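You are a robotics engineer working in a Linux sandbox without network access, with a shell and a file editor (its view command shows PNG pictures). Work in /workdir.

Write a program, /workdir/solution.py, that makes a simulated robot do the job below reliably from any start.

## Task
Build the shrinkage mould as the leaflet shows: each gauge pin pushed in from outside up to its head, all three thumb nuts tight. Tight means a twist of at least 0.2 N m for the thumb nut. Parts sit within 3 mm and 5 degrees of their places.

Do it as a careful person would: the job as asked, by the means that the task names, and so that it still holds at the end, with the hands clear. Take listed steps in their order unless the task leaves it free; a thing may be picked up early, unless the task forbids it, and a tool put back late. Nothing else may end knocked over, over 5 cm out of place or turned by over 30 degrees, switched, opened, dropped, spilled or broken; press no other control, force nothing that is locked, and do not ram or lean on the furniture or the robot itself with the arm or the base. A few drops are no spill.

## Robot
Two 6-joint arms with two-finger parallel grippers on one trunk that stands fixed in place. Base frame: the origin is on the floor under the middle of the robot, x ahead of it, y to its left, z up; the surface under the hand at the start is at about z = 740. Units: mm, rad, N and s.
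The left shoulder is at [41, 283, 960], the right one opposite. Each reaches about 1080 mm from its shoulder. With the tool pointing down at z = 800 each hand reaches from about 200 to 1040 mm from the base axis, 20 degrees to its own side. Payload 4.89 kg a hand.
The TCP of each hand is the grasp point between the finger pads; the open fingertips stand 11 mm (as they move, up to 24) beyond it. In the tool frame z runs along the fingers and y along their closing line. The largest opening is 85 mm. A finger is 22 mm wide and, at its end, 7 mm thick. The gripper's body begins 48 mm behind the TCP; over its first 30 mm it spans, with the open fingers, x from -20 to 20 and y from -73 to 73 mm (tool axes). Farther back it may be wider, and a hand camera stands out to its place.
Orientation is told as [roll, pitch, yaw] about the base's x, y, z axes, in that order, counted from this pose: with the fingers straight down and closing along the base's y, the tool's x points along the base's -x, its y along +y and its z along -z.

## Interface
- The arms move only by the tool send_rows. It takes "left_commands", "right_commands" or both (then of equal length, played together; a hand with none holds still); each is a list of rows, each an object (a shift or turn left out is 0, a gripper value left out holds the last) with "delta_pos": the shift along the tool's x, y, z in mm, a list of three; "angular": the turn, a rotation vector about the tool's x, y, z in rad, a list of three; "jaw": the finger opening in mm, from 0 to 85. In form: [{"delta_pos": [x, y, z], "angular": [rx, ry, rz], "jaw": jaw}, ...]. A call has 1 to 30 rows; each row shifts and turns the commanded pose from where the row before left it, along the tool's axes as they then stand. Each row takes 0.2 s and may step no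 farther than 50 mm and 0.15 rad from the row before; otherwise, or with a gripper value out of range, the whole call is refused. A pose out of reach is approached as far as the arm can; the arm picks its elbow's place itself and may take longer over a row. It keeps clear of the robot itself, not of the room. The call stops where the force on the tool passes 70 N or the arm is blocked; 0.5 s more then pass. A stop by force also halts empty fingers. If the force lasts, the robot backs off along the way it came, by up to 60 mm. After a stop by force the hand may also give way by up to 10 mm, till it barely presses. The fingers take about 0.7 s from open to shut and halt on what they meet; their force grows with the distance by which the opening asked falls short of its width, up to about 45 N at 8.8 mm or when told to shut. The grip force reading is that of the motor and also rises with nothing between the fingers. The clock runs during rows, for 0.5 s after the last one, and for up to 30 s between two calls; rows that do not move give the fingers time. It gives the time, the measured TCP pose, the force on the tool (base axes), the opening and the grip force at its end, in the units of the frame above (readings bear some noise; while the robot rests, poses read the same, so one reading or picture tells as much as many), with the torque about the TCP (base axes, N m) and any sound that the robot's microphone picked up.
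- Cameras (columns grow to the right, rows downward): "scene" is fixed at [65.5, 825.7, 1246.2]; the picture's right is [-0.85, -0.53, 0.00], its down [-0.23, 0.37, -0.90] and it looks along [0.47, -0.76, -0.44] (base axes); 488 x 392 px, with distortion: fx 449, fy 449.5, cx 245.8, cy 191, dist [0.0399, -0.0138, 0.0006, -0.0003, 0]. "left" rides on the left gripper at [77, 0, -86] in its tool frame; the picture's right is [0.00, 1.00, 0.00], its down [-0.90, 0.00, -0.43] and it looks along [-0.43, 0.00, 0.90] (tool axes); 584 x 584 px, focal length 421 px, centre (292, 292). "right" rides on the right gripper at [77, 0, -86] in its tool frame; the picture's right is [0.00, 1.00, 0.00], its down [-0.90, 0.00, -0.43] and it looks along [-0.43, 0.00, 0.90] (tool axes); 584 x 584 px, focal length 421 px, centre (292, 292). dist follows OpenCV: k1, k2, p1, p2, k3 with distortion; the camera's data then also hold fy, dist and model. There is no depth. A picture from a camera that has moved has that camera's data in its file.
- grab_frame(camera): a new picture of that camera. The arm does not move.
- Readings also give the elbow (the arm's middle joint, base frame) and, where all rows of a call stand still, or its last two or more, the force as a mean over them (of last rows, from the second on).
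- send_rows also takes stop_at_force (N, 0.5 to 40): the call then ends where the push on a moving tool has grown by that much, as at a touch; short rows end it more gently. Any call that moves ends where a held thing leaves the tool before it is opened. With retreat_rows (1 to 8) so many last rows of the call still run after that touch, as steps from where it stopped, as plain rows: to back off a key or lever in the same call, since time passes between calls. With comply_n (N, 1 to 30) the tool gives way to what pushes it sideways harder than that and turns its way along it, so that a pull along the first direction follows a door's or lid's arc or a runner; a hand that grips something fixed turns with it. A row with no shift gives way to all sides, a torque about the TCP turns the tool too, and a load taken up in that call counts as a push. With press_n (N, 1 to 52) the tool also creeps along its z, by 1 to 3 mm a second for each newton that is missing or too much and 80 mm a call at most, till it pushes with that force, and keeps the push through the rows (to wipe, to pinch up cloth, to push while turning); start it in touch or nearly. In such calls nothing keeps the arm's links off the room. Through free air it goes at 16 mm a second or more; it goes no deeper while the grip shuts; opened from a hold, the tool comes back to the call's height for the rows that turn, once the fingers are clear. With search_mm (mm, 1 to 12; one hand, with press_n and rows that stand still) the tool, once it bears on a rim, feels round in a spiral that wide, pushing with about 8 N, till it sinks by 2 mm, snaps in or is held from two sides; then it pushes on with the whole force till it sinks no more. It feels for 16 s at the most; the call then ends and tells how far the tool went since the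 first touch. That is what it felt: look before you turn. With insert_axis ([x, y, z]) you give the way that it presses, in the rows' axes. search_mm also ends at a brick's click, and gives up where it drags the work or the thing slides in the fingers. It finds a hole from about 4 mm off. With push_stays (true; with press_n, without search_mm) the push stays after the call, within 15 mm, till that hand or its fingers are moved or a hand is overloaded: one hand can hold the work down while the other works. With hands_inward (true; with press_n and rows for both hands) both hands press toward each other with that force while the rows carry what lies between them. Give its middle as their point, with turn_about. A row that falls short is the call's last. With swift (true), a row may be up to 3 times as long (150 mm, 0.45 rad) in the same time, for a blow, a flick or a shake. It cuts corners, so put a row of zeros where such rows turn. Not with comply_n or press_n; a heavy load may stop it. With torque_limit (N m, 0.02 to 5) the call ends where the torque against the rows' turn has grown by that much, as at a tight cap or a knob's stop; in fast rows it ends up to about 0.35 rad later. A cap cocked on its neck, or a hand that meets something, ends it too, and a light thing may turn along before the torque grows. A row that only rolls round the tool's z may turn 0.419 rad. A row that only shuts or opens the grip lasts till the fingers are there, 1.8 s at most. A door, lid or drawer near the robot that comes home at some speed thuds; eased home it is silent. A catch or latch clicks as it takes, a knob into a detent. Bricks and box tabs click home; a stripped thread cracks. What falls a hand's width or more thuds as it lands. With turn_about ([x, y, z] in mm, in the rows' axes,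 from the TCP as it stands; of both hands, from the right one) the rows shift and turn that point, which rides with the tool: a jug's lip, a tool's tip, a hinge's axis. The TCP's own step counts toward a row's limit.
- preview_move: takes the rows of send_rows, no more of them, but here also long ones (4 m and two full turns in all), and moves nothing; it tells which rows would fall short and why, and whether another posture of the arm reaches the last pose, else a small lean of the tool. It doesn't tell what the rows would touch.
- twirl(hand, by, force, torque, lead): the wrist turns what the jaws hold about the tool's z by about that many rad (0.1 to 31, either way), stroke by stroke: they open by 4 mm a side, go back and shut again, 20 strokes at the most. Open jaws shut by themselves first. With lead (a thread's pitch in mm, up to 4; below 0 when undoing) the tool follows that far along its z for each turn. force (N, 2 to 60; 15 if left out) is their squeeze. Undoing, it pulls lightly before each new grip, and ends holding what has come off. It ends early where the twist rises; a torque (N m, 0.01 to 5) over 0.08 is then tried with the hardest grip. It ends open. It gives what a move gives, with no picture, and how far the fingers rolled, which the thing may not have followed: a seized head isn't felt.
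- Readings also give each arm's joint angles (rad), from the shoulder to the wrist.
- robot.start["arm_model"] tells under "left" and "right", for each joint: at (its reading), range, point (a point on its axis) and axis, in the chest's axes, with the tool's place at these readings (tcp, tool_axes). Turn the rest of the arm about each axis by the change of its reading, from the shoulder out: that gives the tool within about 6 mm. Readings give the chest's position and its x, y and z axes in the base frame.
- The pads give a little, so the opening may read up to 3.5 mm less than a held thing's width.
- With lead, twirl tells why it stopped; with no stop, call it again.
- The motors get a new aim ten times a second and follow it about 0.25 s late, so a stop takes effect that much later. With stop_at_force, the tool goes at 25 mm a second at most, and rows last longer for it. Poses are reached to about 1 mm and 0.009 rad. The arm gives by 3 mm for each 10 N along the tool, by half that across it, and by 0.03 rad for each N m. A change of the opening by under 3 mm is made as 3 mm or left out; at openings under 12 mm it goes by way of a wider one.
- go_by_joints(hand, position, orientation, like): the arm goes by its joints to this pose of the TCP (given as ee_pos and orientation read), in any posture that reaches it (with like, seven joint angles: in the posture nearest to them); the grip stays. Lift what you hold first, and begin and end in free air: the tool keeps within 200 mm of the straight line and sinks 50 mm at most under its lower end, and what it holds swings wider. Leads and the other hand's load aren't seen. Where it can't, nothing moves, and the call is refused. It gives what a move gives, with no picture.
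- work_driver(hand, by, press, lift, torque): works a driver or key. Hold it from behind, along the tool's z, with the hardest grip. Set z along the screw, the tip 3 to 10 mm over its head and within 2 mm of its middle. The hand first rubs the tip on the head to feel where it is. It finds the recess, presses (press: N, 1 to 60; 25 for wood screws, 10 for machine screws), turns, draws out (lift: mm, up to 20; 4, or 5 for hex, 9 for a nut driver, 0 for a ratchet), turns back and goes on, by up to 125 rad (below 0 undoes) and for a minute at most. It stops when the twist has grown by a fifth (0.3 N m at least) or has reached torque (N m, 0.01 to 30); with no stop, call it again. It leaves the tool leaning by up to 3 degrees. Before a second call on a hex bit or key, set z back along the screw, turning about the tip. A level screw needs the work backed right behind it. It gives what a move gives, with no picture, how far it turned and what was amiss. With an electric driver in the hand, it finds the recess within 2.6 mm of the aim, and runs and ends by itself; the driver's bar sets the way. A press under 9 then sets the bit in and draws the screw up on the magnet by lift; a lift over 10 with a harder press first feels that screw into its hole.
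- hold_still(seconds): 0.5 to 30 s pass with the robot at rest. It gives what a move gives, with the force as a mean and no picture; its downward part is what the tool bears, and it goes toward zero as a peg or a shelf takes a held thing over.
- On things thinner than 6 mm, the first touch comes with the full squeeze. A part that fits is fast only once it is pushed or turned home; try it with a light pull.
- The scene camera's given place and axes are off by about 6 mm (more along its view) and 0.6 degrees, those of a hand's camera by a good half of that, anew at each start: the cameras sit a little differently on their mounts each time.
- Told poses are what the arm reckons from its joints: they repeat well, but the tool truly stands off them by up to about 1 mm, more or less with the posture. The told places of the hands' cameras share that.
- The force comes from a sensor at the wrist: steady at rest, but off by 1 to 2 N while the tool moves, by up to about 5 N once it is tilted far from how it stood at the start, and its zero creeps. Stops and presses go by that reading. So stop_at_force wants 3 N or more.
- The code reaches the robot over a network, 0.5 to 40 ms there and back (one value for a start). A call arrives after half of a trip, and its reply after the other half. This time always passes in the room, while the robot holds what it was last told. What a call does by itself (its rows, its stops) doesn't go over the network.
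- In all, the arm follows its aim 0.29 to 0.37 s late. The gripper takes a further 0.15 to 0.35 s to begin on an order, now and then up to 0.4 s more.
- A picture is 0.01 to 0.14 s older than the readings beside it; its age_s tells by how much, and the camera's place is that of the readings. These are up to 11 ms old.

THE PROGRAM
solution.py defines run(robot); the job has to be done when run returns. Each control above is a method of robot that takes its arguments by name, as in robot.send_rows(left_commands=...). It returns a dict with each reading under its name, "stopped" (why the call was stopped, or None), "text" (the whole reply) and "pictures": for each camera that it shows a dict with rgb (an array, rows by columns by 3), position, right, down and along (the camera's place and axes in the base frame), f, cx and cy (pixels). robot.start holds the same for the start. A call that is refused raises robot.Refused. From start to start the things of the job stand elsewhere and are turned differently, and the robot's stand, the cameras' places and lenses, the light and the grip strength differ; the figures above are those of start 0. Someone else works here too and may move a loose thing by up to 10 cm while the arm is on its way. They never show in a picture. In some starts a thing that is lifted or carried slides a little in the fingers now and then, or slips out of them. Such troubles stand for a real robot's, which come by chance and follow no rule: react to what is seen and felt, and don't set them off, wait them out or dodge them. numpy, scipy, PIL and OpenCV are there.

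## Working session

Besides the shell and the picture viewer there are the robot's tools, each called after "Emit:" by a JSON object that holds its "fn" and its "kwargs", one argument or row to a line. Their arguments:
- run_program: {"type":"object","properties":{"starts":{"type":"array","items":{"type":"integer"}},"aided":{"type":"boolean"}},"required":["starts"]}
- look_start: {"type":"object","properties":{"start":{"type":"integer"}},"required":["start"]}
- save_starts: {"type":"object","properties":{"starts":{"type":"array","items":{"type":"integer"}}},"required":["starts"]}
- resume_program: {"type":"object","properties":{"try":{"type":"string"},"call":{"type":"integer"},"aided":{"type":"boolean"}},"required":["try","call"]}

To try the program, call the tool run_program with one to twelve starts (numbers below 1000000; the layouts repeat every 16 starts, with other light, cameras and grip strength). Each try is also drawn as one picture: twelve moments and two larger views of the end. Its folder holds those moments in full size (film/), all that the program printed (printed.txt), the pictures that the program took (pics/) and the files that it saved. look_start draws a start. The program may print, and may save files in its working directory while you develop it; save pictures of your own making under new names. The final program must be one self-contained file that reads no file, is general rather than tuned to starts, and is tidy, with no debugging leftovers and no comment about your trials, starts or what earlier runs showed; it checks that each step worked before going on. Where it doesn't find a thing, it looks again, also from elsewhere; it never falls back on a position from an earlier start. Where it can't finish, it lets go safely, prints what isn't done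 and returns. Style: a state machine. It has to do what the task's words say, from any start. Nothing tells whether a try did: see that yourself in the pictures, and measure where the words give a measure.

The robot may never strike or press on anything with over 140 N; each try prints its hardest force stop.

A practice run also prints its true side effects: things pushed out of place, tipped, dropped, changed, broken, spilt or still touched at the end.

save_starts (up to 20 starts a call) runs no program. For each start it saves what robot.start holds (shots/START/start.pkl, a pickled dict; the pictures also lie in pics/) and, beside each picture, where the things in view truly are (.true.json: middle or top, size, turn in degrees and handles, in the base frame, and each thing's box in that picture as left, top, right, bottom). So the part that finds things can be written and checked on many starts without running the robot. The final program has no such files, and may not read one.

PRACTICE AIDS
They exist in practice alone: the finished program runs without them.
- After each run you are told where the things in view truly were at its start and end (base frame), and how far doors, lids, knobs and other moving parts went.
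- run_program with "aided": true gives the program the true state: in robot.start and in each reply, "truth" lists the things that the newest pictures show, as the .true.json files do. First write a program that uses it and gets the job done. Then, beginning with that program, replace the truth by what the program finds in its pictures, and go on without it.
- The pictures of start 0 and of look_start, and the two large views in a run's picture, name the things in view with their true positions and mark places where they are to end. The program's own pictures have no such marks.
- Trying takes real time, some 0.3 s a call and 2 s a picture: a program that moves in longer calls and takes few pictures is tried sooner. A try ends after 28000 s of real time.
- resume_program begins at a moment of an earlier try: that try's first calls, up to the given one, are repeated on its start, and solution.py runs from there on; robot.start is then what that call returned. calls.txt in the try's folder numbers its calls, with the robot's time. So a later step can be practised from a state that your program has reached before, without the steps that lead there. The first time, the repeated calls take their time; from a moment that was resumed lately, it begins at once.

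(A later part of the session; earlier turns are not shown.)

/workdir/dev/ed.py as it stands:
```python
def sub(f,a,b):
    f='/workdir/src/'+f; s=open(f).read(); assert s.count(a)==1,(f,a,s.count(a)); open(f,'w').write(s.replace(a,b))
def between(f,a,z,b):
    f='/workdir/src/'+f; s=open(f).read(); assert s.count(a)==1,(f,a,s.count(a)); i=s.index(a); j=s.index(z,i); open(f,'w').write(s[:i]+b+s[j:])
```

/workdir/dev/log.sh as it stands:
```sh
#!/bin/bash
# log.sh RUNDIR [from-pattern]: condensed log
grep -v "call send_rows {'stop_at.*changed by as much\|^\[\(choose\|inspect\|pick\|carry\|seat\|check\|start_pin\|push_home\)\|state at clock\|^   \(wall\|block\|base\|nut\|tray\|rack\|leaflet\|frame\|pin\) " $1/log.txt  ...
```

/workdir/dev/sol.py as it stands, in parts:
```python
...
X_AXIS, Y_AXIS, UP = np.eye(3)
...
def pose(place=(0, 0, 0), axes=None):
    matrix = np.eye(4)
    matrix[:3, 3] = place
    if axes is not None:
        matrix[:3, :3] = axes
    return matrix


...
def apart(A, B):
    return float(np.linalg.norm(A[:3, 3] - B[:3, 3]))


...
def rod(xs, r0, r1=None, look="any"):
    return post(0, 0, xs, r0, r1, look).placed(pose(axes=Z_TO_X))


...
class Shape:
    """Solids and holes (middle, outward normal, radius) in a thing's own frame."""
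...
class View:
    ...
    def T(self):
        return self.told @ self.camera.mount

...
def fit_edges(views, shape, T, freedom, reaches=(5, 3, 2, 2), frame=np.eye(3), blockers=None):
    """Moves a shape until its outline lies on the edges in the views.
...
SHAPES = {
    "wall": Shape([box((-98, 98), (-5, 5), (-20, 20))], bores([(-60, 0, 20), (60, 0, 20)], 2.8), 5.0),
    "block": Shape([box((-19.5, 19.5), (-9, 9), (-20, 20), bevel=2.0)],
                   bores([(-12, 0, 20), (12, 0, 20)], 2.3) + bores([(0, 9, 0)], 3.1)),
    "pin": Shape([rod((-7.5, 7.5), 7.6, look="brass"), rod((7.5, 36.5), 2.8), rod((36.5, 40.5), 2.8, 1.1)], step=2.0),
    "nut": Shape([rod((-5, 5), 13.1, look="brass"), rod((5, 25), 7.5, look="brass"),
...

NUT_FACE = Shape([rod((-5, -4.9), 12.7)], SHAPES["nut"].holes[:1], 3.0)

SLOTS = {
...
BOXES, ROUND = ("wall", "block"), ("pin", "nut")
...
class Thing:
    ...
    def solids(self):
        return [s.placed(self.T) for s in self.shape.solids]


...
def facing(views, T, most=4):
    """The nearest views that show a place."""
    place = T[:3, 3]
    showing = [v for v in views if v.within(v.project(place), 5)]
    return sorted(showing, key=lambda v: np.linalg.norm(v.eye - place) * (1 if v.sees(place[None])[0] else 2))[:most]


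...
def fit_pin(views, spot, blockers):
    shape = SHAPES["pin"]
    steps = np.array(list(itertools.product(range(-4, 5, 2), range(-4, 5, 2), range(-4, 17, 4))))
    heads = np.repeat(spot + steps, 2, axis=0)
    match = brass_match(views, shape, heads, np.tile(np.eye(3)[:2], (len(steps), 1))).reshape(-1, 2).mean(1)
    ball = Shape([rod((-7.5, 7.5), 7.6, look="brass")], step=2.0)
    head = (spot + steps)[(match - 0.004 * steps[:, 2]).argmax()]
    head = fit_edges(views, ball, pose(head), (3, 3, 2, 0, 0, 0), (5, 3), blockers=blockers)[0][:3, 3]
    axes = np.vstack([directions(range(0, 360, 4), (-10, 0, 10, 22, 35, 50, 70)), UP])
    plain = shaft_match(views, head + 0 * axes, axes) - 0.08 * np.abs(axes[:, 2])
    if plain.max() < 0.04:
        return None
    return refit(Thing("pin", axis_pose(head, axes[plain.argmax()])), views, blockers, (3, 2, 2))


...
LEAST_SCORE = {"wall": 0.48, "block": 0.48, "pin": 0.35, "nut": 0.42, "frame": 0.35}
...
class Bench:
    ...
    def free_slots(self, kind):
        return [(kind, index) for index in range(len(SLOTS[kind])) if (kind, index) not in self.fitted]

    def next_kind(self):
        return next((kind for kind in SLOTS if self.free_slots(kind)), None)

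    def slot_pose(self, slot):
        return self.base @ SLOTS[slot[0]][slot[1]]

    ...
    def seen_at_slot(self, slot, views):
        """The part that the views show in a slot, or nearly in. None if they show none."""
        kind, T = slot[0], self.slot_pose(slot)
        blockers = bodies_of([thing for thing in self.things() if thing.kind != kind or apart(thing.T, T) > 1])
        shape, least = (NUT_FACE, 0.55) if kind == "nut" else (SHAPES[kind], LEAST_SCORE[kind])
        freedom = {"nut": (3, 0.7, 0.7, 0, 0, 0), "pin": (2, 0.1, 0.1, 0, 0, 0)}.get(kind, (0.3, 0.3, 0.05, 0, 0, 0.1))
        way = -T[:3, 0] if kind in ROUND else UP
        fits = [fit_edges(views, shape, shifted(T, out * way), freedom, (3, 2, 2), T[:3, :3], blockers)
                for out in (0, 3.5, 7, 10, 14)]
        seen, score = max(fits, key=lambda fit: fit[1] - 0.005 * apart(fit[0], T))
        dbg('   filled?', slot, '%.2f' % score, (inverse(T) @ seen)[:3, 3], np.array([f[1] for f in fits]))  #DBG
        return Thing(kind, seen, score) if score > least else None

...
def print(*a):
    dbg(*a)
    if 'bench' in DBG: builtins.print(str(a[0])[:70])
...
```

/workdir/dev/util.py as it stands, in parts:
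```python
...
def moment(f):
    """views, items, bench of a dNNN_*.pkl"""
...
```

```bash
cd /workdir && python3 - <<'E'
import sys; sys.path.insert(0,'dev')
from ed import *
sub('40_parts.py','''NUT_FACE = Shape([rod((-5, -4.9), 12.7)], SHAPES["nut"].holes[:1], 3.0)
''','''HEADS = {"pin": Shape(SHAPES["pin"].solids[:1], step=1.0),
         "nut": Shape([rod((-5, -4.9), 12.7)], SHAPES["nut"].holes[:1], 3.0)}
''')
sub('55_bench.py','''        shape, least = (NUT_FACE, 0.55) if kind == "nut" else (SHAPES[kind], LEAST_SCORE[kind])
        freedom = {"nut": (3, 0.7, 0.7, 0, 0, 0), "pin": (2, 0.1, 0.1, 0, 0, 0)}.get(kind, (0.3, 0.3, 0.05, 0, 0, 0.1))
        way = -T[:3, 0] if kind in ROUND else UP
        fits = [fit_edges(views, shape, shifted''','''        freedom = {"nut": (3, 0.7, 0.7, 0, 0, 0), "pin": (2, 0.5, 0.2, 0, 0, 0)}.get(kind, (0.3, 0.3, 0.05, 0, 0, 0.1))
        shape, way = (HEADS[kind], -T[:3, 0]) if kind in ROUND else (SHAPES[kind], UP)
        fits = [fit_edges(views, shape, shifted''')
sub('55_bench.py','if score > least else None','if score > 0.48 else None')
sub('50_finding.py','''    ball = Shape([rod((-7.5, 7.5), 7.6, look="brass")], step=2.0)
''','')
sub('50_finding.py','fit_edges(views, ball, pose(head)','fit_edges(views, HEADS["pin"], pose(head)')
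E
dev/build.sh; cat > /tmp/t.py <<'E'
import sys; sys.path.insert(0,'dev')
from util import *
import sol,builtins
sol.dbg=lambda *a:rec.append(a)
res={}
for f in sorted(glob.glob('runs/00[89]_start*/d*_search.pkl')):
    views,items,b=moment(f); k=b.next_kind()
    for slot in [('pin',i) for i in range(6)] if k in('pin','frame','nut') else ():
        rec=[]; near=facing(views,b.slot_pose(slot))
        if len(near)>1: b.seen_at_slot(slot,near); res.setdefault((k,slot in b.fitted),[]).append(rec[0][2]+'/%.1f'%rec[0][3][0])
for f in sorted(glob.glob('runs/009_start*/d*_check.pkl')):
    views,items,b=moment(f); k=b.next_kind()
    for slot in b.free_slots(k) if k=='pin' else ():
        rec=[]; near=facing(views,b.slot_pose(slot)); own=apart(b.slot_pose(slot),items[0].T)<3
        if own: b.seen_at_slot(slot,near); res.setdefault(k+' own',[]).append(rec[0][2]+'/%.1f'%(rec[0][3][0]))
for k,v in res.items(): builtins.print(k,' '.join(sorted(v)))
E
python3 /tmp/t.py
```

```text
('pin', False) 0.00/0.0 0.00/0.0 0.00/0.0 0.00/0.0 0.00/0.0 0.00/0.0 0.00/0.0 0.14/-3.1
('pin', True) 0.70/-1.2 0.72/-1.6 0.80/-0.8 0.83/-0.9 0.86/-1.5
('nut', True) 0.00/0.0 0.33/1.2 0.36/0.3 0.40/-0.9 0.44/-0.6 0.48/-0.9 0.48/1.0 0.57/-2.3 0.58/-0.8 0.58/-1.3 0.59/-0.1 0.59/-0.5 0.60/-1.1 0.62/-0.2 0.62/-1.3 0.62/-1.6 0.63/-1.0 0.64/-0.3 0.64/-1.2 0.64/-1.3 0.65/-0.5 0.65/-1.0 0.65/-1.3 0.67/-0.9 0.67/-1.3 0.67/-1.4 0.68/-1.2 0.68/-1.3 0.68/-1.4 0.69/-0.8 0.69/-1.3 0.70/-1.0 0.70/0.5 0.71/-1.6 0.72/-0.3 0.72/-1.4 0.72/-1.5 0.72/-1.9 0.72/-2.2 0.73/-0.1 0.73/-1.6 0.75/-0.2 0.75/-1.5 0.75/-1.5 0.76/-0.2 0.77/-0.9 0.77/-1.0 0.77/-1.6 0.77/0.2 0.80/-1.1 0.80/-1.2 0.80/-1.3 0.82/-1.0 0.83/-0.6 0.83/-0.9 0.84/-0.2 0.84/-0.6 0.85/0.3 0.87/-0.6 0.88/-0.4 0.88/-0.4 0.88/-0.7 0.88/-0.9 0.89/-0.5 0.90/-0.3 0.93/-0.7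 0.93/-0.9 0.94/-0.9
pin own 0.57/-0.7 0.58/-1.5 0.60/-0.9 0.60/-1.7 0.61/-0.3 0.61/-2.2 0.62/-0.7 0.62/-1.1 0.62/-1.3 0.62/-1.7 0.63/-1.7 0.63/-1.7 0.67/-0.5 0.67/-0.8 0.67/-1.8 0.69/-0.5 0.70/-1.3 0.78/-0.6 0.80/-1.5 0.81/-1.4 0.83/-0.4 0.84/-0.8 0.85/-0.7 0.85/-1.4 0.86/-0.9 0.87/-1.1 0.89/-0.8 0.89/-0.9 0.89/-0.9 0.90/-0.3 0.91/-0.3 0.91/-0.4 0.91/-0.6 0.92/0.1 0.92/0.2 0.93/-0.2
```

```bash
cd /workdir && ls /tmp/bench_* ; python3 dev/t6.py $(ls /tmp/bench_*14*.pkl | head -1) q | cut -c1-160
```

```text
/tmp/bench_runs_006_start12.pkl
/tmp/bench_runs_006_start14.pkl
   MOVE right wall at [ 767. -233.  768.] -> ('wall', 1) cost 5.2 grip 3.0 open 26 held [-0.   0.  17.5] lean 15/15 cpu 1
   MOVE right wall at [ 813. -236.  768.] -> [560. 130. 760.] cost 1.7 grip 0.0 open 26 held [ 0.   0.  17.5] lean 0/0 cpu 2
   MOVE right block at [1008. -182.  760.] -> [910. -70. 760.] cost 7.0 grip 5.0 open 34 held [-0.   0.  18.4] lean 30/30 cpu 3
   MOVE right block at [910. -70. 760.] -> ('block', 4) cost 5.9 grip 3.0 open 34 held [-0.   0.  18.4] lean 15/15 cpu 3
   MOVE left pin at [539. 459. 756.] -> ('pin', 4) cost 9.2 grip 4.8 open 23 held [-6.5 -0.  19.3] lean 20/0 cpu 4
   MOVE right pin at [600.  -7. 748.] -> [560.  20. 748.] cost 3.4 grip 2.0 open 29 held [ 6.5  0.  21. ] lean 10/0 cpu 4
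   MOVE left pin at [525. 405. 748.] -> [550. 155. 748.] cost 9.0 grip 7.0 open 62 held [-6.5 16.5 16.3] lean 0/0 cpu 5
   MOVE left nut at [668. 518. 753.] -> [710. 330. 770.] cost 3.5 grip 1.5 open 42 held [-0.  0. 18.] lean 32/52 cpu 6
   MOVE left nut at [827. 468. 754.] -> [810. 355. 770.] cost 3.6 grip 1.5 open 42 held [-0.  0. 18.] lean 36/45 cpu 7
   MOVE left nut at [977. 513. 753.] -> [760. 330. 770.] cost 16.1 grip 9.3 open 35 held [-0.  -0.  21.5] lean 24/70 cpu 9
```

Emit:
{"fn": "run_program", "kwargs": {
  "starts": [30,16,20,21,24,26]
}}

```text
start 30: the program ran to its end; ended at 19964 s after 6216 calls; force stops 0; side effects: none; picture: runs/010_start30/film.png
truly, at the start (base frame, mm): mould base middle [790.0, 113.0, 778.0], turned 94.0 degrees; mould wall middle [722.0, -229.0, 768.0], turned -94.0 degrees; mould wall middle [768.0, -232.0, 768.0], turned -94.0 degrees; mould wall middle [813.0, -235.0, 768.0], turned -94.0 degrees; mould wall middle [852.0, -358.0, 767.0], turned 87.0 degrees; end block middle [647.0, -333.0, 760.0], turned 155.0 degrees; gauge pin middle [526.0, 389.0, 748.0], turned 89.0 degrees; end block middle [656.0, -63.0, 760.0], turned -42.0 degrees; gauge pin middle [588.0, 450.0, 756.0], turned 41.0 degrees; end block middle [1008.0, -181.0, 760.0], turned 131.0 degrees; gauge pin middle [524.0, 455.0, 750.0], turned 17.0 degrees; end block middle [661.0, -446.0, 760.0], turned -87.0 degrees; gauge pin middle [598.0, 9.0, 748.0], turned -83.0 degrees; end block middle [629.0, -244.0, 760.0], turned -9.0 degrees; gauge pin middle [644.0, -398.0, 748.0], turned -161.0 degrees; end block middle [788.0, -380.0, 760.0], turned -45.0 degrees
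truly, at the end (base frame, mm): mould base middle [790.0, 113.0, 778.0], turned 94.0 degrees; mould wall middle [765.0, 112.0, 776.0], turned -86.0 degrees; mould wall middle [815.0, 114.0, 776.0], turned 94.0 degrees; mould wall middle [865.0, 118.0, 776.0], turned -86.0 degrees; mould wall middle [716.0, 108.0, 776.0], turned 94.0 degrees; end block middle [735.0, 198.0, 776.0], turned -86.0 degrees; end block middle [796.0, 25.0, 776.0], turned -86.0 degrees; end block middle [785.0, 202.0, 776.0], turned 94.0 degrees; end block middle [746.0, 22.0, 776.0], turned -86.0 degrees; gauge pin middle [798.0, -4.0, 760.0], turned -89.0 degrees; gauge pin middle [846.0, 26.0, 776.0], turned -86.0 degrees; end block middle [846.0, 28.0, 776.0], turned -86.0 degrees; gauge pin middle [748.0, -7.0, 760.0], turned -89.0 degrees; filling frame middle [791.0, 113.0, 810.0], turned 94.0 degrees; thumb nut middle [896.0, 180.0, 820.0], turned -10.0 degrees; thumb nut middle [680.0, 106.0, 820.0], turned 83.0 degrees
pick: the fingers met something on their way to the pin
pick: the fingers did not shut on the pin
carry: the nut has slid in the fingers
tighten: the nut does not get tight
tighten: the nut does not get tight
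tighten: the nut does not get tight
tighten: the nut does not get tight
tighten: the nut does not get tight
tighten: the nut does not get tight
tighten: the nut does not get tight
tighten: the nut does not get tight
tighten: the nut does not get tight
tighten: the nut does not get tight
tighten: the nut does not get tight
tighten: the nut does not get tight
tighten: the nut does not get tight
tighten: the nut does not get tight
tighten: the nut does not get tight
tighten: the nut does not get tight
tighten: the nut does not get tight
tighten: the nut does not get tight
tighten: the nut does not get tight
Not done: 1 x nut

start 16: the program ran to its end; ended at 999 s after 445 calls; force stops 0; side effects: none; picture: runs/010_start16/film.png
truly, at the start (base frame, mm): mould base middle [507.0, -3.0, 778.0], turned -172.0 degrees; mould wall middle [576.0, -309.0, 768.0], turned -94.0 degrees; mould wall middle [847.0, -343.0, 760.0], turned -29.0 degrees; mould wall middle [660.0, -308.0, 768.0], turned -88.0 degrees; mould wall middle [698.0, -301.0, 768.0], turned -94.0 degrees; end block middle [482.0, -211.0, 760.0], turned 148.0 degrees; gauge pin middle [805.0, 371.0, 748.0], turned -152.0 degrees; end block middle [688.0, 69.0, 760.0], turned -166.0 degrees; gauge pin middle [539.0, 380.0, 748.0], turned -115.0 degrees; end block middle [388.0, -506.0, 760.0], turned -177.0 degrees; gauge pin middle [504.0, 472.0, 748.0], turned 7.0 degrees; end block middle [569.0, -443.0, 760.0], turned 10.0 degrees; gauge pin middle [366.0, -195.0, 748.0], turned 69.0 degrees; end block middle [651.0, -486.0, 760.0], turned 72.0 degrees; gauge pin middle [444.0, -416.0, 761.0], turned 0.0 degrees; end block middle [465.0, -459.0, 760.0], turned 112.0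 degrees
truly, at the end (base frame, mm): mould base middle [507.0, -3.0, 778.0], turned -172.0 degrees; mould wall middle [503.0, 21.0, 776.0], turned -172.0 degrees; mould wall middle [496.0, 71.0, 776.0], turned -172.0 degrees; mould wall middle [660.0, -308.0, 768.0], turned -88.0 degrees; mould wall middle [689.0, -300.0, 774.0], turned -93.0 degrees; end block middle [482.0, -211.0, 760.0], turned 148.0 degrees; gauge pin middle [805.0, 371.0, 748.0], turned -152.0 degrees; gauge pin middle [539.0, 380.0, 748.0], turned -115.0 degrees; end block middle [388.0, -506.0, 760.0], turned -177.0 degrees; gauge pin middle [504.0, 472.0, 748.0], turned 7.0 degrees; end block middle [569.0, -443.0, 760.0], turned 10.0 degrees; gauge pin middle [366.0, -195.0, 748.0], turned 69.0 degrees; end block middle [651.0, -486.0, 760.0], turned 72.0 degrees; gauge pin middle [444.0, -416.0, 761.0], turned 0.0 degrees; end block middle [465.0, -459.0, 760.0], turned 112.0 degrees; gauge pin middle [522.0, -483.0, 748.0], turned -73.0 degrees
pick: the wall slipped out of the fingers
inspect: the wall is not where it was
choose: no wall can be taken
choose: no wall can be taken
choose: no wall can be taken
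choose: no wall can be taken
choose: no wall can be taken
choose: no wall can be taken
choose: no wall can be taken
choose: no wall can be taken
choose: no wall can be taken
choose: no wall can be taken
pick: the fingers met something on their way to the wall
pick: the fingers met something on their way to the wall
pick: the fingers met something on their way to the wall
inspect: the wall is not where it was
choose: no wall can be taken
choose: no wall can be taken
choose: no wall can be taken
choose: no wall can be taken
choose: no wall can be taken
Not done: 2 x wall, 6 x block, 6 x pin, 1 x frame, 3 x nut

start 20: the program ran to its end; ended at 1839 s after 711 calls; force stops 0; side effects: none; picture: runs/010_start20/film.png
truly, at the start (base frame, mm): mould base middle [718.0, 42.0, 778.0], turned 179.0 degrees; mould wall middle [832.0, -111.0, 760.0], turned -177.0 degrees; mould wall middle [770.0, -240.0, 768.0], turned -90.0 degrees; mould wall middle [816.0, -240.0, 768.0], turned -90.0 degrees; mould wall middle [935.0, -263.0, 765.0], turned 19.0 degrees; end block middle [667.0, -372.0, 760.0], turned 150.0 degrees; gauge pin middle [761.0, 547.0, 748.0], turned 92.0 degrees; end block middle [946.0, 15.0, 760.0], turned 131.0 degrees; gauge pin middle [548.0, 124.0, 748.0], turned 173.0 degrees; end block middle [671.0, -266.0, 760.0], turned -134.0 degrees; gauge pin middle [654.0, 283.0, 748.0], turned 140.0 degrees; end block middle [560.0, 15.0, 760.0], turned -89.0 degrees; gauge pin middle [556.0, -135.0, 756.0], turned 27.0 degrees; end block middle [545.0, -402.0, 760.0], turned -81.0 degrees; gauge pin middle [692.0, -436.0, 748.0], turned -94.0 degrees; end block middle [819.0, -426.0, 760.0], turned -68.0 degrees
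truly, at the end (base frame, mm): mould base middle [718.0, 42.0, 778.0], turned 179.0 degrees; mould wall middle [719.0, 16.0, 776.0], turned 179.0 degrees; mould wall middle [718.0, 66.0, 776.0], turned 179.0 degrees; mould wall middle [719.0, 116.0, 776.0], turned 179.0 degrees; mould wall middle [717.0, -34.0, 776.0], turned -1.0 degrees; end block middle [630.0, 42.0, 776.0], turned 0.0 degrees; gauge pin middle [809.0, 90.0, 776.0], turned -1.0 degrees; end block middle [808.0, 91.0, 776.0], turned 179.0 degrees; gauge pin middle [628.0, 42.0, 776.0], turned 179.0 degrees; end block middle [629.0, -7.0, 776.0], turned -1.0 degrees; gauge pin middle [629.0, 92.0, 776.0], turned 180.0 degrees; end block middle [630.0, 92.0, 776.0], turned 179.0 degrees; gauge pin middle [809.0, 40.0, 776.0], turned -1.0 degrees; end block middle [807.0, 40.0, 776.0], turned 179.0 degrees; gauge pin middle [627.0, -7.0, 776.0], turned 179.0 degrees; end block middle [807.0, -9.0, 776.0], turned 179.0 degrees
pick: the wall slipped out of the fingers
pick: the block slipped out of the fingers
pick: the block slipped out of the fingers
pick: the block slipped out of the fingers
carry: the pin slipped out of the fingers
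carry: the pin has slid in the fingers
put_down: the pin slipped out of the fingers
The mould is built.

start 21: the program ran to its end; ended at 2850 s after 640 calls; force stops 0; side effects: none; picture: runs/010_start21/film.png
truly, at the start (base frame, mm): mould base middle [492.0, 17.0, 778.0], turned -88.0 degrees; mould wall middle [480.0, -246.0, 768.0], turned -96.0 degrees; mould wall middle [742.0, -344.0, 760.0], turned -94.0 degrees; mould wall middle [572.0, -256.0, 768.0], turned -96.0 degrees; mould wall middle [678.0, -151.0, 760.0], turned -85.0 degrees; end block middle [714.0, 44.0, 760.0], turned -5.0 degrees; gauge pin middle [616.0, 433.0, 748.0], turned 95.0 degrees; end block middle [731.0, -207.0, 760.0], turned -81.0 degrees; gauge pin middle [481.0, 400.0, 748.0], turned 85.0 degrees; end block middle [445.0, -435.0, 760.0], turned -54.0 degrees; gauge pin middle [423.0, 459.0, 748.0], turned -141.0 degrees; end block middle [504.0, -571.0, 760.0], turned 55.0 degrees; gauge pin middle [413.0, -176.0, 748.0], turned -46.0 degrees; end block middle [647.0, -490.0, 760.0], turned 120.0 degrees; gauge pin middle [323.0, -65.0, 748.0], turned 56.0 degrees; end block middle [519.0, -480.0, 760.0], turned -161.0 degrees
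truly, at the end (base frame, mm): mould base middle [492.0, 17.0, 778.0], turned -88.0 degrees; mould wall middle [417.0, 14.0, 776.0], turned 92.0 degrees; mould wall middle [567.0, 19.0, 776.0], turned -88.0 degrees; mould wall middle [467.0, 15.0, 776.0], turned 92.0 degrees; mould wall middle [517.0, 17.0, 776.0], turned 92.0 degrees; end block middle [445.0, -74.0, 776.0], turned -88.0 degrees; gauge pin middle [445.0, -77.0, 776.0], turned -88.0 degrees; end block middle [439.0, 103.0, 776.0], turned -88.0 degrees; gauge pin middle [539.0, 109.0, 776.0], turned 92.0 degrees; end block middle [545.0, -70.0, 776.0], turned -88.0 degrees; end block middle [539.0, 107.0, 776.0], turned 92.0 degrees; gauge pin middle [495.0, -73.0, 776.0], turned -88.0 degrees; end block middle [489.0, 105.0, 776.0], turned 92.0 degrees; gauge pin middle [489.0, 109.0, 776.0], turned 92.0 degrees; end block middle [495.0, -72.0, 776.0], turned 92.0 degrees; gauge pin middle [439.0, 107.0, 776.0], turned 92.0 degrees
tighten: the nut does not get tight
review: a pin is no longer seen in its place
review: a pin is no longer seen in its place
review: a pin is no longer seen in its place
The mould is built.

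start 24: the program ran to its end; ended at 1820 s after 635 calls; force stops 0; side effects: none; picture: runs/010_start24/film.png
truly, at the start (base frame, mm): mould base middle [563.0, 64.0, 778.0], turned -89.0 degrees; mould wall middle [574.0, -240.0, 768.0], turned -90.0 degrees; mould wall middle [620.0, -240.0, 768.0], turned -90.0 degrees; mould wall middle [666.0, -240.0, 768.0], turned -90.0 degrees; mould wall middle [776.0, -107.0, 760.0], turned -102.0 degrees; end block middle [497.0, -182.0, 760.0], turned 126.0 degrees; gauge pin middle [415.0, 556.0, 748.0], turned -69.0 degrees; end block middle [394.0, 1.0, 760.0], turned -148.0 degrees; gauge pin middle [463.0, 367.0, 748.0], turned -102.0 degrees; end block middle [501.0, -271.0, 760.0], turned -162.0 degrees; gauge pin middle [396.0, 94.0, 748.0], turned -45.0 degrees; end block middle [518.0, -330.0, 760.0], turned 81.0 degrees; gauge pin middle [444.0, -94.0, 750.0], turned 74.0 degrees; end block middle [524.0, -443.0, 760.0], turned 93.0 degrees; gauge pin middle [583.0, -100.0, 748.0], turned 68.0 degrees; end block middle [509.0, -388.0, 760.0], turned 148.0 degrees
truly, at the end (base frame, mm): mould base middle [563.0, 64.0, 778.0], turned -89.0 degrees; mould wall middle [589.0, 64.0, 776.0], turned 91.0 degrees; mould wall middle [639.0, 64.0, 776.0], turned -89.0 degrees; mould wall middle [539.0, 63.0, 776.0], turned 91.0 degrees; mould wall middle [489.0, 63.0, 776.0], turned 91.0 degrees; end block middle [613.0, 153.0, 776.0], turned 91.0 degrees; gauge pin middle [564.0, -26.0, 776.0], turned -89.0 degrees; end block middle [562.0, 152.0, 776.0], turned 91.0 degrees; gauge pin middle [515.0, -27.0, 776.0], turned -89.0 degrees; end block middle [515.0, -26.0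, 776.0], turned 91.0 degrees; gauge pin middle [615.0, -26.0, 776.0], turned -90.0 degrees; end block middle [565.0, -25.0, 776.0], turned 91.0 degrees; end block middle [512.0, 152.0, 776.0], turned 91.0 degrees; gauge pin middle [512.0, 154.0, 776.0], turned 90.0 degrees; end block middle [615.0, -25.0, 776.0], turned 90.0 degrees; gauge pin middle [562.0, 155.0, 776.0], turned 91.0 degrees
pick: the wall slipped out of the fingers
carry: the block slipped out of the fingers
carry: the pin slipped out of the fingers
pick: the fingers did not shut on the pin
The mould is built.

start 26: the program ran to its end; ended at 1463 s after 753 calls; force stops 0; side effects: none; picture: runs/010_start26/film.png
truly, at the start (base frame, mm): mould base middle [638.0, -79.0, 778.0], turned -3.0 degrees; mould wall middle [641.0, -354.0, 768.0], turned 87.0 degrees; mould wall middle [670.0, -390.0, 768.0], turned -90.0 degrees; mould wall middle [725.0, -361.0, 768.0], turned -98.0 degrees; mould wall middle [877.0, -434.0, 760.0], turned -74.0 degrees; end block middle [556.0, -250.0, 760.0], turned 33.0 degrees; gauge pin middle [427.0, 132.0, 748.0], turned 88.0 degrees; end block middle [793.0, -147.0, 760.0], turned 17.0 degrees; gauge pin middle [664.0, 336.0, 748.0], turned -112.0 degrees; end block middle [451.0, -80.0, 760.0], turned 115.0 degrees; gauge pin middle [525.0, 410.0, 748.0], turned 17.0 degrees; end block middle [557.0, -512.0, 760.0], turned -62.0 degrees; gauge pin middle [488.0, -303.0, 756.0], turned 150.0 degrees; end block middle [711.0, -579.0, 760.0], turned -129.0 degrees; gauge pin middle [554.0, -420.0, 748.0], turned 170.0 degrees; end block middle [489.0, -552.0, 760.0], turned 96.0 degrees
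truly, at the end (base frame, mm): mould base middle [638.0, -79.0, 778.0], turned -3.0 degrees; mould wall middle [641.0, -354.0, 768.0], turned 87.0 degrees; mould wall middle [670.0, -390.0, 768.0], turned -90.0 degrees; mould wall middle [694.0, -232.0, 745.0], turned 179.0 degrees; mould wall middle [634.0, -154.0, 776.0], turned 177.0 degrees; end block middle [556.0, -250.0, 760.0], turned 33.0 degrees; gauge pin middle [427.0, 132.0, 748.0], turned 88.0 degrees; end block middle [793.0, -147.0, 760.0], turned 17.0 degrees; gauge pin middle [664.0, 336.0, 748.0], turned -112.0 degrees; end block middle [451.0, -80.0, 760.0], turned 115.0 degrees; gauge pin middle [525.0, 410.0, 748.0], turned 17.0 degrees; end block middle [557.0, -512.0, 760.0], turned -62.0 degrees; gauge pin middle [488.0, -303.0, 756.0], turned 150.0 degrees; end block middle [711.0, -579.0, 760.0], turned -129.0 degrees; gauge pin middle [554.0, -420.0, 748.0], turned 170.0 degrees; end block middle [489.0, -552.0, 760.0], turned 96.0 degrees
pick: the wall slipped out of the fingers
pick: the wall slipped out of the fingers
pick: the wall slipped out of the fingers
carry: the wall slipped out of the fingers
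pick: the fingers did not shut on the wall
pick: the fingers did not shut on the wall
pick: the fingers did not shut on the wall
pick: the fingers did not shut on the wall
pick: the fingers did not shut on the wall
pick: the fingers did not shut on the wall
pick: the fingers did not shut on the wall
pick: the fingers did not shut on the wall
pick: the fingers did not shut on the wall
pick: the fingers did not shut on the wall
pick: the fingers did not shut on the wall
pick: the fingers did not shut on the wall
pick: the fingers did not shut on the wall
pick: the fingers did not shut on the wall
pick: the fingers did not shut on the wall
pick: the fingers did not shut on the wall
pick: the fingers did not shut on the wall
Not done: 3 x wall, 6 x block, 6 x pin, 1 x frame, 3 x nut
```

```bash
cd /workdir
dev/log.sh runs/010_start30 'MOVE.* nut' 170 | grep -n "" | grep -A45 "arcs" | head -60 | cut -c1-170 | sed "s/{'hand': '\(left\|right\)', 'by': 31, 'torque': 0.35, 'lead': 1.25}//" | awk 'NR<25'; dev/log.sh runs/010_start30 'MOVE.* nut' 170 | grep -B12 -m1 "arcs"; grep "twirled" runs/010_start30/log.txt | sed -n 8,20p
```

```text
87:   arcs 5 7
88:   stroke None [ 0.1 -2.6 -1.9] [-0.01  0.08  0.03] 26.7
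89:   stroke None [ 0.2 -0.4 -1. ] [0.01 0.05 0.02] 26.4
90:   stroke None [ 1.8 -1.3 -0.5] [0.05 0.04 0.02] 26.4
91:   stroke None [ 1.5 -1.1 -1.2] [0.05 0.06 0.04] 26.7
92:   stroke None [ 0.9 -0.3 -0.6] [0.   0.07 0.03] 26.4
93:   stroke None [ 1.1  2.7 -0.9] [0.1  0.06 0.03] 26.4
94:   stroke None [-2.8  0.7 -0.8] [0.05 0.12 0.03] 26.7
95:   stroke None [-2.1  0.9 -0.8] [0.   0.25 0.02] 26.7
96:   stroke None [ 1.9  2.7 -0.5] [0.05 0.11 0.01] 26.1
97:   stroke None [ 1.4 -0.5 -0.6] [-0.01  0.09  0.04] 26.7
98:   stroke None [ 2.1 -0.7 -1. ] [0.01 0.18 0.02] 26.7
99:   stroke None [ 0.  -0.1 -0.8] [0.11 0.07 0.01] 26.1
100:   stroke None [ 1.6  2.  -0.6] [0.12 0.14 0.  ] 26.7
101:   twirled [-0.24 -0.65  8.52] [ 0.8 -0.3 -1.1] rise -1.7
102:   arcs 5 7
103:   stroke None [ 0.4 -1.  -0.8] [0.04 0.05 0.04] 26.7
104:   stroke None [ 0.4 -0.6 -0.9] [0.04 0.05 0.04] 26.1
105:   stroke None [ 1.1 -0.6 -0.4] [0.03 0.12 0.03] 26.7
106:   stroke None [ 1.4 -0.3  2. ] [0.08 0.12 0.02] 26.7
107:   stroke None [ 0.2  0.  -0.8] [0.01 0.16 0.01] 26.1
108:   stroke None [-3.9  1.7 -0.4] [0.08 0.07 0.01] 26.7
109:   stroke None [-4.  -1.6 -0.7] [-0.05  0.07  0.01] 26.7
110:   stroke None [-0.6 -3.1 -0.7] [-0.06  0.06  0.01] 26.1
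@d100[put_down]
   rest [-0.23 -0.08 -0.5 ] [ 4.  -2.8 -1.3]
   MOVE left nut at [760. 330. 770.] -> ('nut', 1) cost 5.0 grip 3.0 open 42 held [-0.  0. 13.] lean 9/9 cpu 75
@d101   seen 0.87 [-0.13 -0.06  0.03] yaw -179.42 rise -88.9 z 30.0
   MOVE left nut at [760. 330. 770.] -> ('nut', 1) cost 4.7 grip 3.0 open 42 held [-0.  0. 13.] lean 9/9 cpu 75
   width 26.7 [ 1.2 -0.4  0.1] [ 0.41 -0.51  0.51]
   taken -0.1 0.40
@d102   brass 0.1 0.40
@d103   mould 0.65 [-0.44  0.13 -0.04] -0.10
[start_nut]
   rest [ 0.39  0.11 -8.31] [ 1.6 -0.1 -0.2]
[tighten]
   arcs 5 7
   twirled [-0.24 -0.65  8.52] [ 0.8 -0.3 -1.1] rise -1.7
   twirled [-0.62 -0.01  7.81] [ 1.6 -0.8 -1.7] rise -2.3
   twirled [-0.21  0.24  8.4 ] [ 0.7 -1.  -1.5] rise -2.3
   twirled [ 0.67 -0.24  8.42] [ 1.2 -0.8 -1.5] rise -2.3
   twirled [-1.06 -0.86  8.11] [ 1.5 -0.8 -1.3] rise -2.4
   twirled [-0.78  0.    8.81] [ 1.5 -0.5 -1.5] rise -2.3
   twirled [-0.02 -0.73  8.11] [ 0.7 -0.6 -1.7] rise -2.4
   twirled [-0.3  -0.64  8.91] [ 1.1 -0.5 -1.5] rise -2.4
   twirled [-0.41 -0.7   8.72] [ 1.3 -0.2 -1.1] rise -2.3
   twirled [ 0.22 -0.44  7.21] [ 0.8 -0.3 -1.5] rise 5.2
   twirled [-0.08 -0.34  7.21] [ 0.9 -0.6 -1.1] rise -0.7
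   twirled [0.06 0.44 6.7 ] [ 1.  -1.  -1.2] rise -0.7
   twirled [-0.06  0.48  7.89] [ 0.7 -0.9 -1. ] rise -0.8
```

```bash
cd /workdir && for s in 21 20 24; do echo == $s; grep "filled? ('pin\|^   clock\|^\[review\|^\[tighten\|state at" runs/010_start$s/log.txt | awk '/clock/{c=$NF} /review/{print "REVIEW"} /filled/{print c,$3,$4,$5,$6}' | tr -d "()[" | paste -s -d';' | cut -c1-1200; done; dev/log.sh runs/010_start21 'MOVE.* nut' 170 | sed "s/{'hand': '\(left\|right\)', 'by': 31, 'torque': 0.35, 'lead': 1.25}//" | grep -B24 -A22 "does not get tight" | cut -c1-130
```

```text
== 21
523 0 0.91 0.55 0.23;554 1 0.84 -0.65 0.53;599 3 0.88 -0.62 -0.05;630 4 0.88  0.2;661 2 0.67 -0.76 0.58;733 5 0.69 -0.7 0.22;REVIEW;2663.1 0 0.74 -1.68 0.5;2663.1 1 0.70 -1.96 0.73;2663.1 3 0.73 -2.54 -0.56;2663.1 3 0.72 -2.29 0.13;2663.1 3 0.72 -2.29 0.13;REVIEW;2718.2 0 0.75 -1.6 0.43;2718.2 1 0.70 -2. 0.68;2718.2 4 0.71 -0.35 0.35;2718.2 2 0.66 -0.33 0.1;2718.2 5 0.77 -1.82 0.27;2718.2 3 0.74 -2.58 -0.55;2718.2 3 0.79 -2.24 0.23;2718.2 3 0.79 -2.24 0.23;REVIEW;2781.2 0 0.73 -2.22 0.8;2781.2 1 0.73 -2.6 -0.63;2781.2 1 0.72 -2.26 0.73;REVIEW
== 20
751 3 0.67 -1.21 -0.49;779 4 0.70 -0.31 0.43;917 5 0.57 -0.41 -0.56;959 0 0.88 -0.18 -0.06;999 2 0.75 -0.37 0.03;1077 1 0.89 -0.94 0.15;REVIEW;1788.7 3 0.66 -0.9 -0.61;1788.7 4 0.61 -1.73 -0.42;1788.7 5 0.55 -1.6 -0.01;1788.7 0 0.75 -1.27 0.49;1788.7 2 0.80 -1.22 0.12;1788.7 1 0.80 -0.8 0.68
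== 24
588 0 0.92 -0.38 0.02;619 3 0.61 -0.03 -0.29;700 4 0.89 -0.32 0.16;781 1 0.85 -0.46 -0.34;810 5 0.60 -1.52 0.42;868 2 0.83 -0.15 0.61;REVIEW;1771.8 0 0.72 -0.93 -0.11;1771.8 3 0.72 -0.39 -0.54;1771.8 4 0.74 -0.14 0.23;1771.8 1 0.72 -1.14 -0.49;1771.8 5 0.79 -0.05 -0.03;1771.8 2 0.71 -1.01 0.25
   taken 0.7 0.37
@d071   brass -0.0 0.39
@d072   mould 0.68 [-0.15  0.01 -0.05] 0.01
[start_nut]
   rest [-0.25 -0.29 -7.83] [0.2 0.9 0.2]
[tighten]
   call twirl  None [ 1.1  1.2 -0.1] 41.3 | fingers rolled: 17.279 / strokes: 7
   twirled [0.85 0.91 4.44] [ 1.1  1.2 -0.1] rise 0.5
   call twirl  None [1.  1.2 0. ] 41.3 | fingers rolled: 15.708 / strokes: 6
   twirled [0.86 0.92 5.75] [1.  1.2 0. ] rise 2.8
   call twirl  None [ 0.5  1.2 -0.4] 40.8 | fingers rolled: 12.566 / strokes: 7
   twirled [1.11 0.93 6.25] [ 0.5  1.2 -0.4] rise 1.4
   call twirl  None [0.8 1.  0. ] 40.1 | fingers rolled: 15.708 / strokes: 6
   twirled [0.39 1.69 9.05] [0.8 1.  0. ] rise 0.9
   call twirl  None [0.8 0.9 0.4] 41.3 | fingers rolled: 12.566 / strokes: 5
   twirled [0.73 0.82 8.84] [0.8 0.9 0.4] rise -1.8
   call twirl  None [1.1 1.  0.1] 41.3 | fingers rolled: 12.566 / strokes: 5
   twirled [0.34 0.76 8.34] [1.1 1.  0.1] rise -1.7
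   call twirl  None [ 0.7  1.5 -0.1] 41.3 | fingers rolled: 15.708 / strokes: 6
   twirled [1.33 1.13 8.24] [ 0.7  1.5 -0.1] rise -1.3
   call twirl  None [0.7 1.1 0.2] 41.3 | fingers rolled: 15.708 / strokes: 6
   twirled [ 1.13 -0.27  7.74] [0.7 1.1 0.2] rise -1.2
   call twirl  None [0.7 1.2 0.3] 41.3 | fingers rolled: 15.708 / strokes: 6
   twirled [1.27 0.73 7.03] [0.7 1.2 0.3] rise -0.7
tighten: the nut does not get tight
TROUBLE left [602.56  20.22 852.22] 41.3 1434.9
[recover]
[search]
   filled? ('nut', 0) 0.93 [-1.27 -0.09 -0.69] [0.93 0.93 0.93 0.4  0.13]
   found nut 0.93 [601.93  20.25 833.43] [-1.  0.  0.] yaw -88 [('nut', 0)]
@d073   MOVE left nut at [602.  20. 833.] -> ('nut', 0) cost 0.7 grip 0.0 open 42 held [ 0.  0. 13.] lean 0/0 cpu 55
@d074   seen 0.76 [ 0.1   0.64 -0.18] yaw 180.25 rise -88.9 z 93.3
   MOVE left nut at [602.  20. 833.] -> ('nut', 0) cost 0.3 grip 0.0 open 42 held [ 0.  0. 13.] lean 0/0 cpu 55
   width 26.4 [2.  0.8 0.1] [ 0.11 -0.27 -0.18]
   taken 1.1 0.39
@d075[tighten]
   call twirl  None [0.7 1.6 0.2] 41.3 | fingers rolled: 14.137 / strokes: 6
   twirled [1.92 0.68 8.88] [0.7 1.6 0.2] rise 7.6
   call twirl  None [0.  1.5 0.2] 41.3 | fingers rolled: 15.708 / strokes: 6
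   twirled [1.82 1.62 9.08] [0.  1.5 0.2] rise -1.8
   call twirl  None [0.5 2.  0. ] 41.3 | fingers rolled: 15.708 / strokes: 6
   twirled [-1.09 -0.96 10.48] [0.5 2.  0. ] rise -2.1
   call twirl  None [ 0.4  1.6 -0.1] 41.3 | fingers rolled: 15.708 / strokes: 6
   twirled [ 0.3   0.66 10.68] [ 0.4  1.6 -0.1] rise -3.1
   call twirl  None [0.3 1.7 0. ] 41.3 | fingers rolled: 12.566 / strokes: 7
   twirled [ 1.68  0.74 10.17] [0.3 1.7 0. ] rise -3.6
   call twirl  None [0.  1.3 0. ] 40.8 | fingers rolled: 8.622 / strokes: 6
```

```bash
cd /workdir
grep "filled? ('nut', 1)\|seen 0.*rise -8[0-9]\|found nut" runs/010_start30/log.txt | tail -62 | head -9 | cut -c1-140; grep "stroke " runs/010_start30/log.txt | head -130 | tr -d '[]' | awk '{printf "%s/%s ", $8,$9} END{print ""}'; grep "filled? ('pin" runs/010_start30/log.txt | cut -c1-60; dev/log.sh runs/010_start21 'MOVE.* nut' 170 | sed "s/{'hand': '\(left\|right\)', 'by': 31, 'torque': 0.35, 'lead': 1.25}//" | grep -A70 "does not get tight" | tail -48 | grep "twirl\|rest\|filled" | cut -c1-130
```

```text
   found nut 0.86 [667.51 518.06 753.39] [-0.1  0.   1. ] yaw 67 []
   found nut 0.82 [827.25 468.25 753.14] [-0.11 -0.    0.99] yaw 6 []
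   found nut 0.81 [977.03 512.61 753.58] [-0.1  -0.    0.99] yaw 131 []
   seen 0.81 [-0.79 -1.92  0.53] yaw -179.68 rise -89.0 z 30.5
   seen 0.83 [ 0.26 -0.81 -0.24] yaw -180.10 rise -89.6 z 29.8
   seen 0.82 [0.13 0.63 0.61] yaw -179.98 rise -89.3 z 30.6
   seen 0.87 [-0.13 -0.06  0.03] yaw -179.42 rise -88.9 z 30.0
   filled? ('nut', 1) 0.84 [-1.14  0.35 -0.3 ] [0.84 0.84 0.19 0.19 0.21]
   found nut 0.84 [902.98  59.64 833.1 ] [-1.  0.  0.] yaw 94 [('nut', 1)]
0.03/26.7 0.02/26.4 0.02/26.4 0.04/26.7 0.03/26.4 0.03/26.4 0.03/26.7 0.02/26.7 0.01/26.1 0.04/26.7 0.02/26.7 0.01/26.1 0./26.7 0.04/26.7 0.04/26.1 0.03/26.7 0.02/26.7 0.01/26.1 0.01/26.7 0.01/26.7 0.01/26.1 0.01/26.7 0.01/26.7 -0.01/26.1 0.01/26.7 0./26.7 0.01/26.4 0./26.7 0./26.7 0.01/26.1 0./26.7 0.01/26.7 0.15/26.7 0.17/26.7 0.16/26.7 0.14/26.7 0.18/26.7 0.18/26.7 0.09/26.7 0.19/26.7 0.16/26.7 0.18/26.7 0.18/26.7 0.13/26.7 0.16/26.7 0.17/26.7 0.15/26.7 0.17/26.7 0.16/26.7 0.18/26.7 0.19/26.7 0.19/26.7 0.21/26.7 0.21/26.7 0.19/26.7 0.22/26.7 0.19/26.7 0.2/26.7 0.2/26.4 0.2/26.4 0.17/26.4 0.19/26.4 0.2/26.4 0.23/26.4 0.23/26.4 0.24/26.4 0.26/26.4 0.25/26.4 0.17/26.4 0.23/26.4 0.23/26.4 0.24/26.4 0.22/26.4 0.24/26.4 0.24/26.4 0.24/26.4 0.16/26.4 0.22/26.4 0.23/26.4 0.22/26.4 0.23/26.4 0.23/26.4 0.23/26.4 0.23/26.4 0.22/26.4 0.24/26.4 0.21/26.4 0.24/26.4 0.23/26.4 0.24/26.4 0.25/26.4 0.23/26.4 0.25/26.4 0.24/26.4 0.22/26.1 0.22/26.1 0.2/26.4 0.2/26.1 0.22/26.1 0.19/26.1 0.22/26.4 0.22/26.1 0.2/26.1 0.21/26.1 0.21/26.1 0.21/26.1 0.2/26.1 0.2/26.1 0.19/26.1 0.17/26.1 0.16/26.1 0.19/26.1 0.18/26.1 0.14/26.1 0.19/26.1 0.16/26.1 0.17/26.1 0.06/26.1 0.03/26.1 0.01/26.1 0.06/26.1 0.07/26.1 0./26.1 0./26.4 0./26.4 0./26.4 -0.02/26.1 -0.05/26.4 -0.02/26.4 -0.02/26.1 
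   filled? ('pin', 2) 0.62 [-0.3  -0.43  0.01] [0.62 0.47 0.
   filled? ('pin', 1) 0.64 [-0.5  -0.01  0.  ] [0.64 0.24 0.
   filled? ('pin', 3) 0.86 [-0.65  0.19  0.01] [0.86 0.29 0.
   filled? ('pin', 0) 0.65 [-1.05  0.39  0.  ] [0.65 0.63 0.
   filled? ('pin', 5) 0.65 [-0.65  0.76  0.01] [0.65 0.6  0.
   filled? ('pin', 4) 0.83 [-1.1   0.43  0.  ] [0.83 0.29 0.
   twirled [ 1.29  1.48 11.06] [0.  1.3 0. ] rise -3.1
   call twirl  None [0.3 1.  0.1] 40.3 | fingers rolled: 16.406 / strokes: 6
   twirled [ 1.5   0.75 11.56] [0.3 1.  0.1] rise -3.9
   call twirl  the twist at the wrist rose to the torque asked for [0.2 0.9 0. ] 41.3 | fingers rolled: 3.316 / st
   twirled [-0.05  0.89 11.48] [0.2 0.9 0. ] rise -4.3
@d076   filled? ('nut', 0) 0.98 [ 0.31  1.26 -0.16] [0.91 0.98 0.16 0.14 0.06]
   rest [ 0.09 -0.12 -1.9 ] [-0.4 -2.7 -0.5]
   rest [ 0.53  0.38 -7.76] [0.5 1.  0.7]
   call twirl  None [0.3 1.3 0.3] 41.3 | fingers rolled: 17.279 / strokes: 7
   twirled [-1.9  -0.36  4.07] [0.3 1.3 0.3] rise 0.6
   call twirl  None [0.5 1.4 0.4] 41.3 | fingers rolled: 15.708 / strokes: 6
   twirled [-0.23  0.06  3.18] [0.5 1.4 0.4] rise 3.2
   call twirl  None [0.2 1.3 0.2] 41.5 | fingers rolled: 11.554 / strokes: 6
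   twirled [-0.65 -0.21  6.76] [0.2 1.3 0.2] rise 4.4
   call twirl  None [0.6 1.4 0.8] 40.8 | fingers rolled: 9.913 / strokes: 10
   twirled [-0.53 -1.31  7.56] [0.6 1.4 0.8] rise 0.3
   call twirl  None [0.6 1.3 0.3] 40.8 | fingers rolled: 9.39 / strokes: 8
   twirled [-0.63 -1.18  7.77] [0.6 1.3 0.3] rise -0.2
   call twirl  the twist at the wrist rose to the torque asked for [0.6 1.  0.3] 40.1 | fingers rolled: 2.705 / st
   twirled [-0.22 -1.07  8.06] [0.6 1.  0.3] rise -0.6
@d083   filled? ('nut', 1) 0.98 [-0.05 -0.22  1.34] [0.98 0.97 0.15 0.11 0.18]
   rest [ 0.03  0.06 -0.7 ] [ 0.5 -2.2 -0.3]
```

```bash
cd /workdir && dev/log.sh runs/010_start26 'MOVE' 175 | grep -v "^\[\|fallen?\|filled?" | sed 's/the commanded pose is now the measured one//; s/|.*//' | head -62
```

```text
   MOVE right wall at [ 877. -435.  760.] -> ('wall', 0) cost 1.8 grip 0.0 open 26 held [ 0.   0.  17.5] lean 0/0 cpu 28
@d001   seen 0.82 [0.48 0.3  0.48] yaw -0.04 rise -0.3 z 20.3
   MOVE right wall at [ 877. -434.  760.] -> ('wall', 0) cost 0.4 grip 0.0 open 26 held [ 0.   0.  17.5] lean 0/0 cpu 28
   width 10.1 [-0.2  0.3  0.6] [0.24 0.06 0.11]
   call send_rows {} stopped in row 6 (right hand): the held thing left the tool;  [-0.1  0.1  0.4] 0.0 
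pick: the wall slipped out of the fingers
TROUBLE right [ 877.55 -434.75  832.55] 0.0 156.3
   not seen again wall [ 724.62 -361.68  767.84] 0.83 0.0
   found wall 0.85 [ 876.54 -435.18  759.56] [0. 0. 1.] yaw 106 []
   found wall 0.83 [ 724.64 -361.69  767.85] [ 0. -0.  1.] yaw 82 []
@d002   MOVE right wall at [ 877. -435.  760.] -> ('wall', 0) cost 1.1 grip 0.0 open 26 held [ 0.   0.  17.5] lean 0/0 cpu 34
@d003   seen 0.82 [0.11 0.25 0.08] yaw -0.04 rise -0.0 z 19.7
   MOVE right wall at [ 877. -435.  760.] -> ('wall', 0) cost 0.4 grip 0.0 open 26 held [ 0.   0.  17.5] lean 0/0 cpu 34
   width 10.1 [-0.3 -0.6  1. ] [-0.08  0.07  0.11]
   in hand 0.84 [ 0.05 -0.12 -0.22] [-0.04 -0.22 -0.02]
@d004   mould 0.74 [ 0.17  0.01 -0.  ] -0.00
   rest [0.08 0.15 0.28] [ 0.5 -0.3  1.4]
   clock 213
   MOVE right wall at [ 725. -362.  768.] -> ('wall', 1) cost 1.0 grip 0.0 open 26 held [ 0.   0.  17.5] lean 0/0 cpu 35
@d006   seen 0.89 [ 0.21 -0.15  0.13] yaw -0.05 rise -0.2 z 28.0
   MOVE right wall at [ 725. -362.  768.] -> ('wall', 1) cost 0.3 grip 0.0 open 26 held [ 0.   0.  17.5] lean 0/0 cpu 35
   width 10.1 [-2.1  0.8  1.5] [-0.17 -0.4   0.28]
   call send_rows {} stopped in row 6 (right hand): the held thing left the tool;  [-0.2 -0.3  0.2] 0.0 
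pick: the wall slipped out of the fingers
TROUBLE right [ 724.95 -361.58  850.06] 0.0 228.5
   found wall 0.85 [ 725.53 -361.91  768.73] [-0. -0.  1.] yaw 82 []
@d007   MOVE right wall at [ 726. -362.  769.] -> ('wall', 1) cost 0.7 grip 0.0 open 26 held [ 0.   0.  17.5] lean 0/0 cpu 39
@d008   seen 0.90 [ 0.32 -0.11 -0.36] yaw -0.09 rise -0.3 z 28.4
   MOVE right wall at [ 726. -362.  768.] -> ('wall', 1) cost 0.3 grip 0.0 open 26 held [ 0.   0.  17.5] lean 0/0 cpu 39
   width 10.1 [-1.8  0.2  1. ] [0.15 0.14 0.51]
   call send_rows {} stopped in row 7 (right hand): the held thing left the tool;  [-0.5 -0.3  0.3] 0.0 
pick: the wall slipped out of the fingers
TROUBLE right [ 726.46 -362.06  867.88] 0.0 267.4
   found wall 0.85 [ 730.28 -362.93  768.42] [-0. -0.  1.] yaw 81 []
@d009   MOVE right wall at [ 730. -363.  768.] -> ('wall', 1) cost 1.1 grip 0.0 open 26 held [ 0.   0.  17.5] lean 0/0 cpu 43
@d010   seen 0.88 [ 0.32  0.11 -0.2 ] yaw -0.07 rise -0.3 z 28.2
   MOVE right wall at [ 731. -363.  768.] -> ('wall', 1) cost 0.3 grip 0.0 open 26 held [ 0.   0.  17.5] lean 0/0 cpu 44
   width 10.1 [-0.1  0.1  1.2] [-0.01  0.24 -0.3 ]
   call send_rows {} stopped in row 17 (right hand): the held thing left the tool;  [-0.3  0.   0.3] 0.0 
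carry: the wall slipped out of the fingers
TROUBLE right [ 662.25 -175.69  867.72] 0.0 317.0
   found wall 0.77 [ 693.57 -232.93  745.24] [ 0.    1.   -0.01] yaw 179 []
@d011   MOVE right wall at [ 694. -233.  745.] -> [656.  26. 859.] cost 11.0 grip 10.0 open 56 held [24.   0.  36.7] lean 1/45 cpu 56
@d012   seen 0.93 [ 0.18  0.07 -0.29] yaw 0.03 rise 0.2 z 5.0
   MOVE right wall at [ 694. -233.  745.] -> [656.  26. 859.] cost 10.5 grip 10.0 open 56 held [24.   0.  36.7] lean 1/45 cpu 58
   width 0.0 [-0.2 -0.3  1.1] [ 0.23  0.59 -0.4 ]
pick: the fingers did not shut on the wall
TROUBLE right [ 718.1  -232.4   781.26] 56.8 366.6
   not seen again wall [ 669.54 -390.42  768.65] 0.85 0.0
@d013[survey]
   found wall 0.91 [ 669.45 -390.7   768.22] [ 0. -0.  1.] yaw 90 []
   MOVE right wall at [ 694. -233.  745.] -> [656.  26. 859.] cost 11.3 grip 10.0 open 56 held [24.   0.  36.7] lean 1/45 cpu 77
@d014   seen 0.93 [-0.48  0.08  0.24] yaw -0.05 rise 0.1 z 5.3
   MOVE right wall at [ 693. -233.  745.] -> [656.  26. 859.] cost 10.5 grip 10.0 open 56 held [24.   0.  36.7] lean 1/45 cpu 79
   width 0.0 [ 0.  -0.5  0.8] [-0.77  0.5   0.02]
pick: the fingers did not shut on the wall
TROUBLE right [ 716.56 -232.48  781.86] 56.4 471.5
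   not seen again wall [ 669.63 -390.49  768.25] 0.88 0.0
   found wall 0.55 [ 665.28 -372.41  785.29] [-0.05  0.03  1.  ] yaw -89 []
@d015   MOVE right wall at [ 693. -233.  745.] -> [656.  26. 859.] cost 10.7 grip 10.0 open 56 held [24.   0.  36.7] lean 1/45 cpu 89
@d016   seen 0.91 [ 0.21  0.12 -0.07] yaw -0.01 rise 0.1 z 5.2
   MOVE right wall at [ 693. -233.  745.] -> [656.  26. 859.] cost 10.5 grip 10.0 open 56 held [24.   0.  36.7] lean 1/45 cpu 91
```

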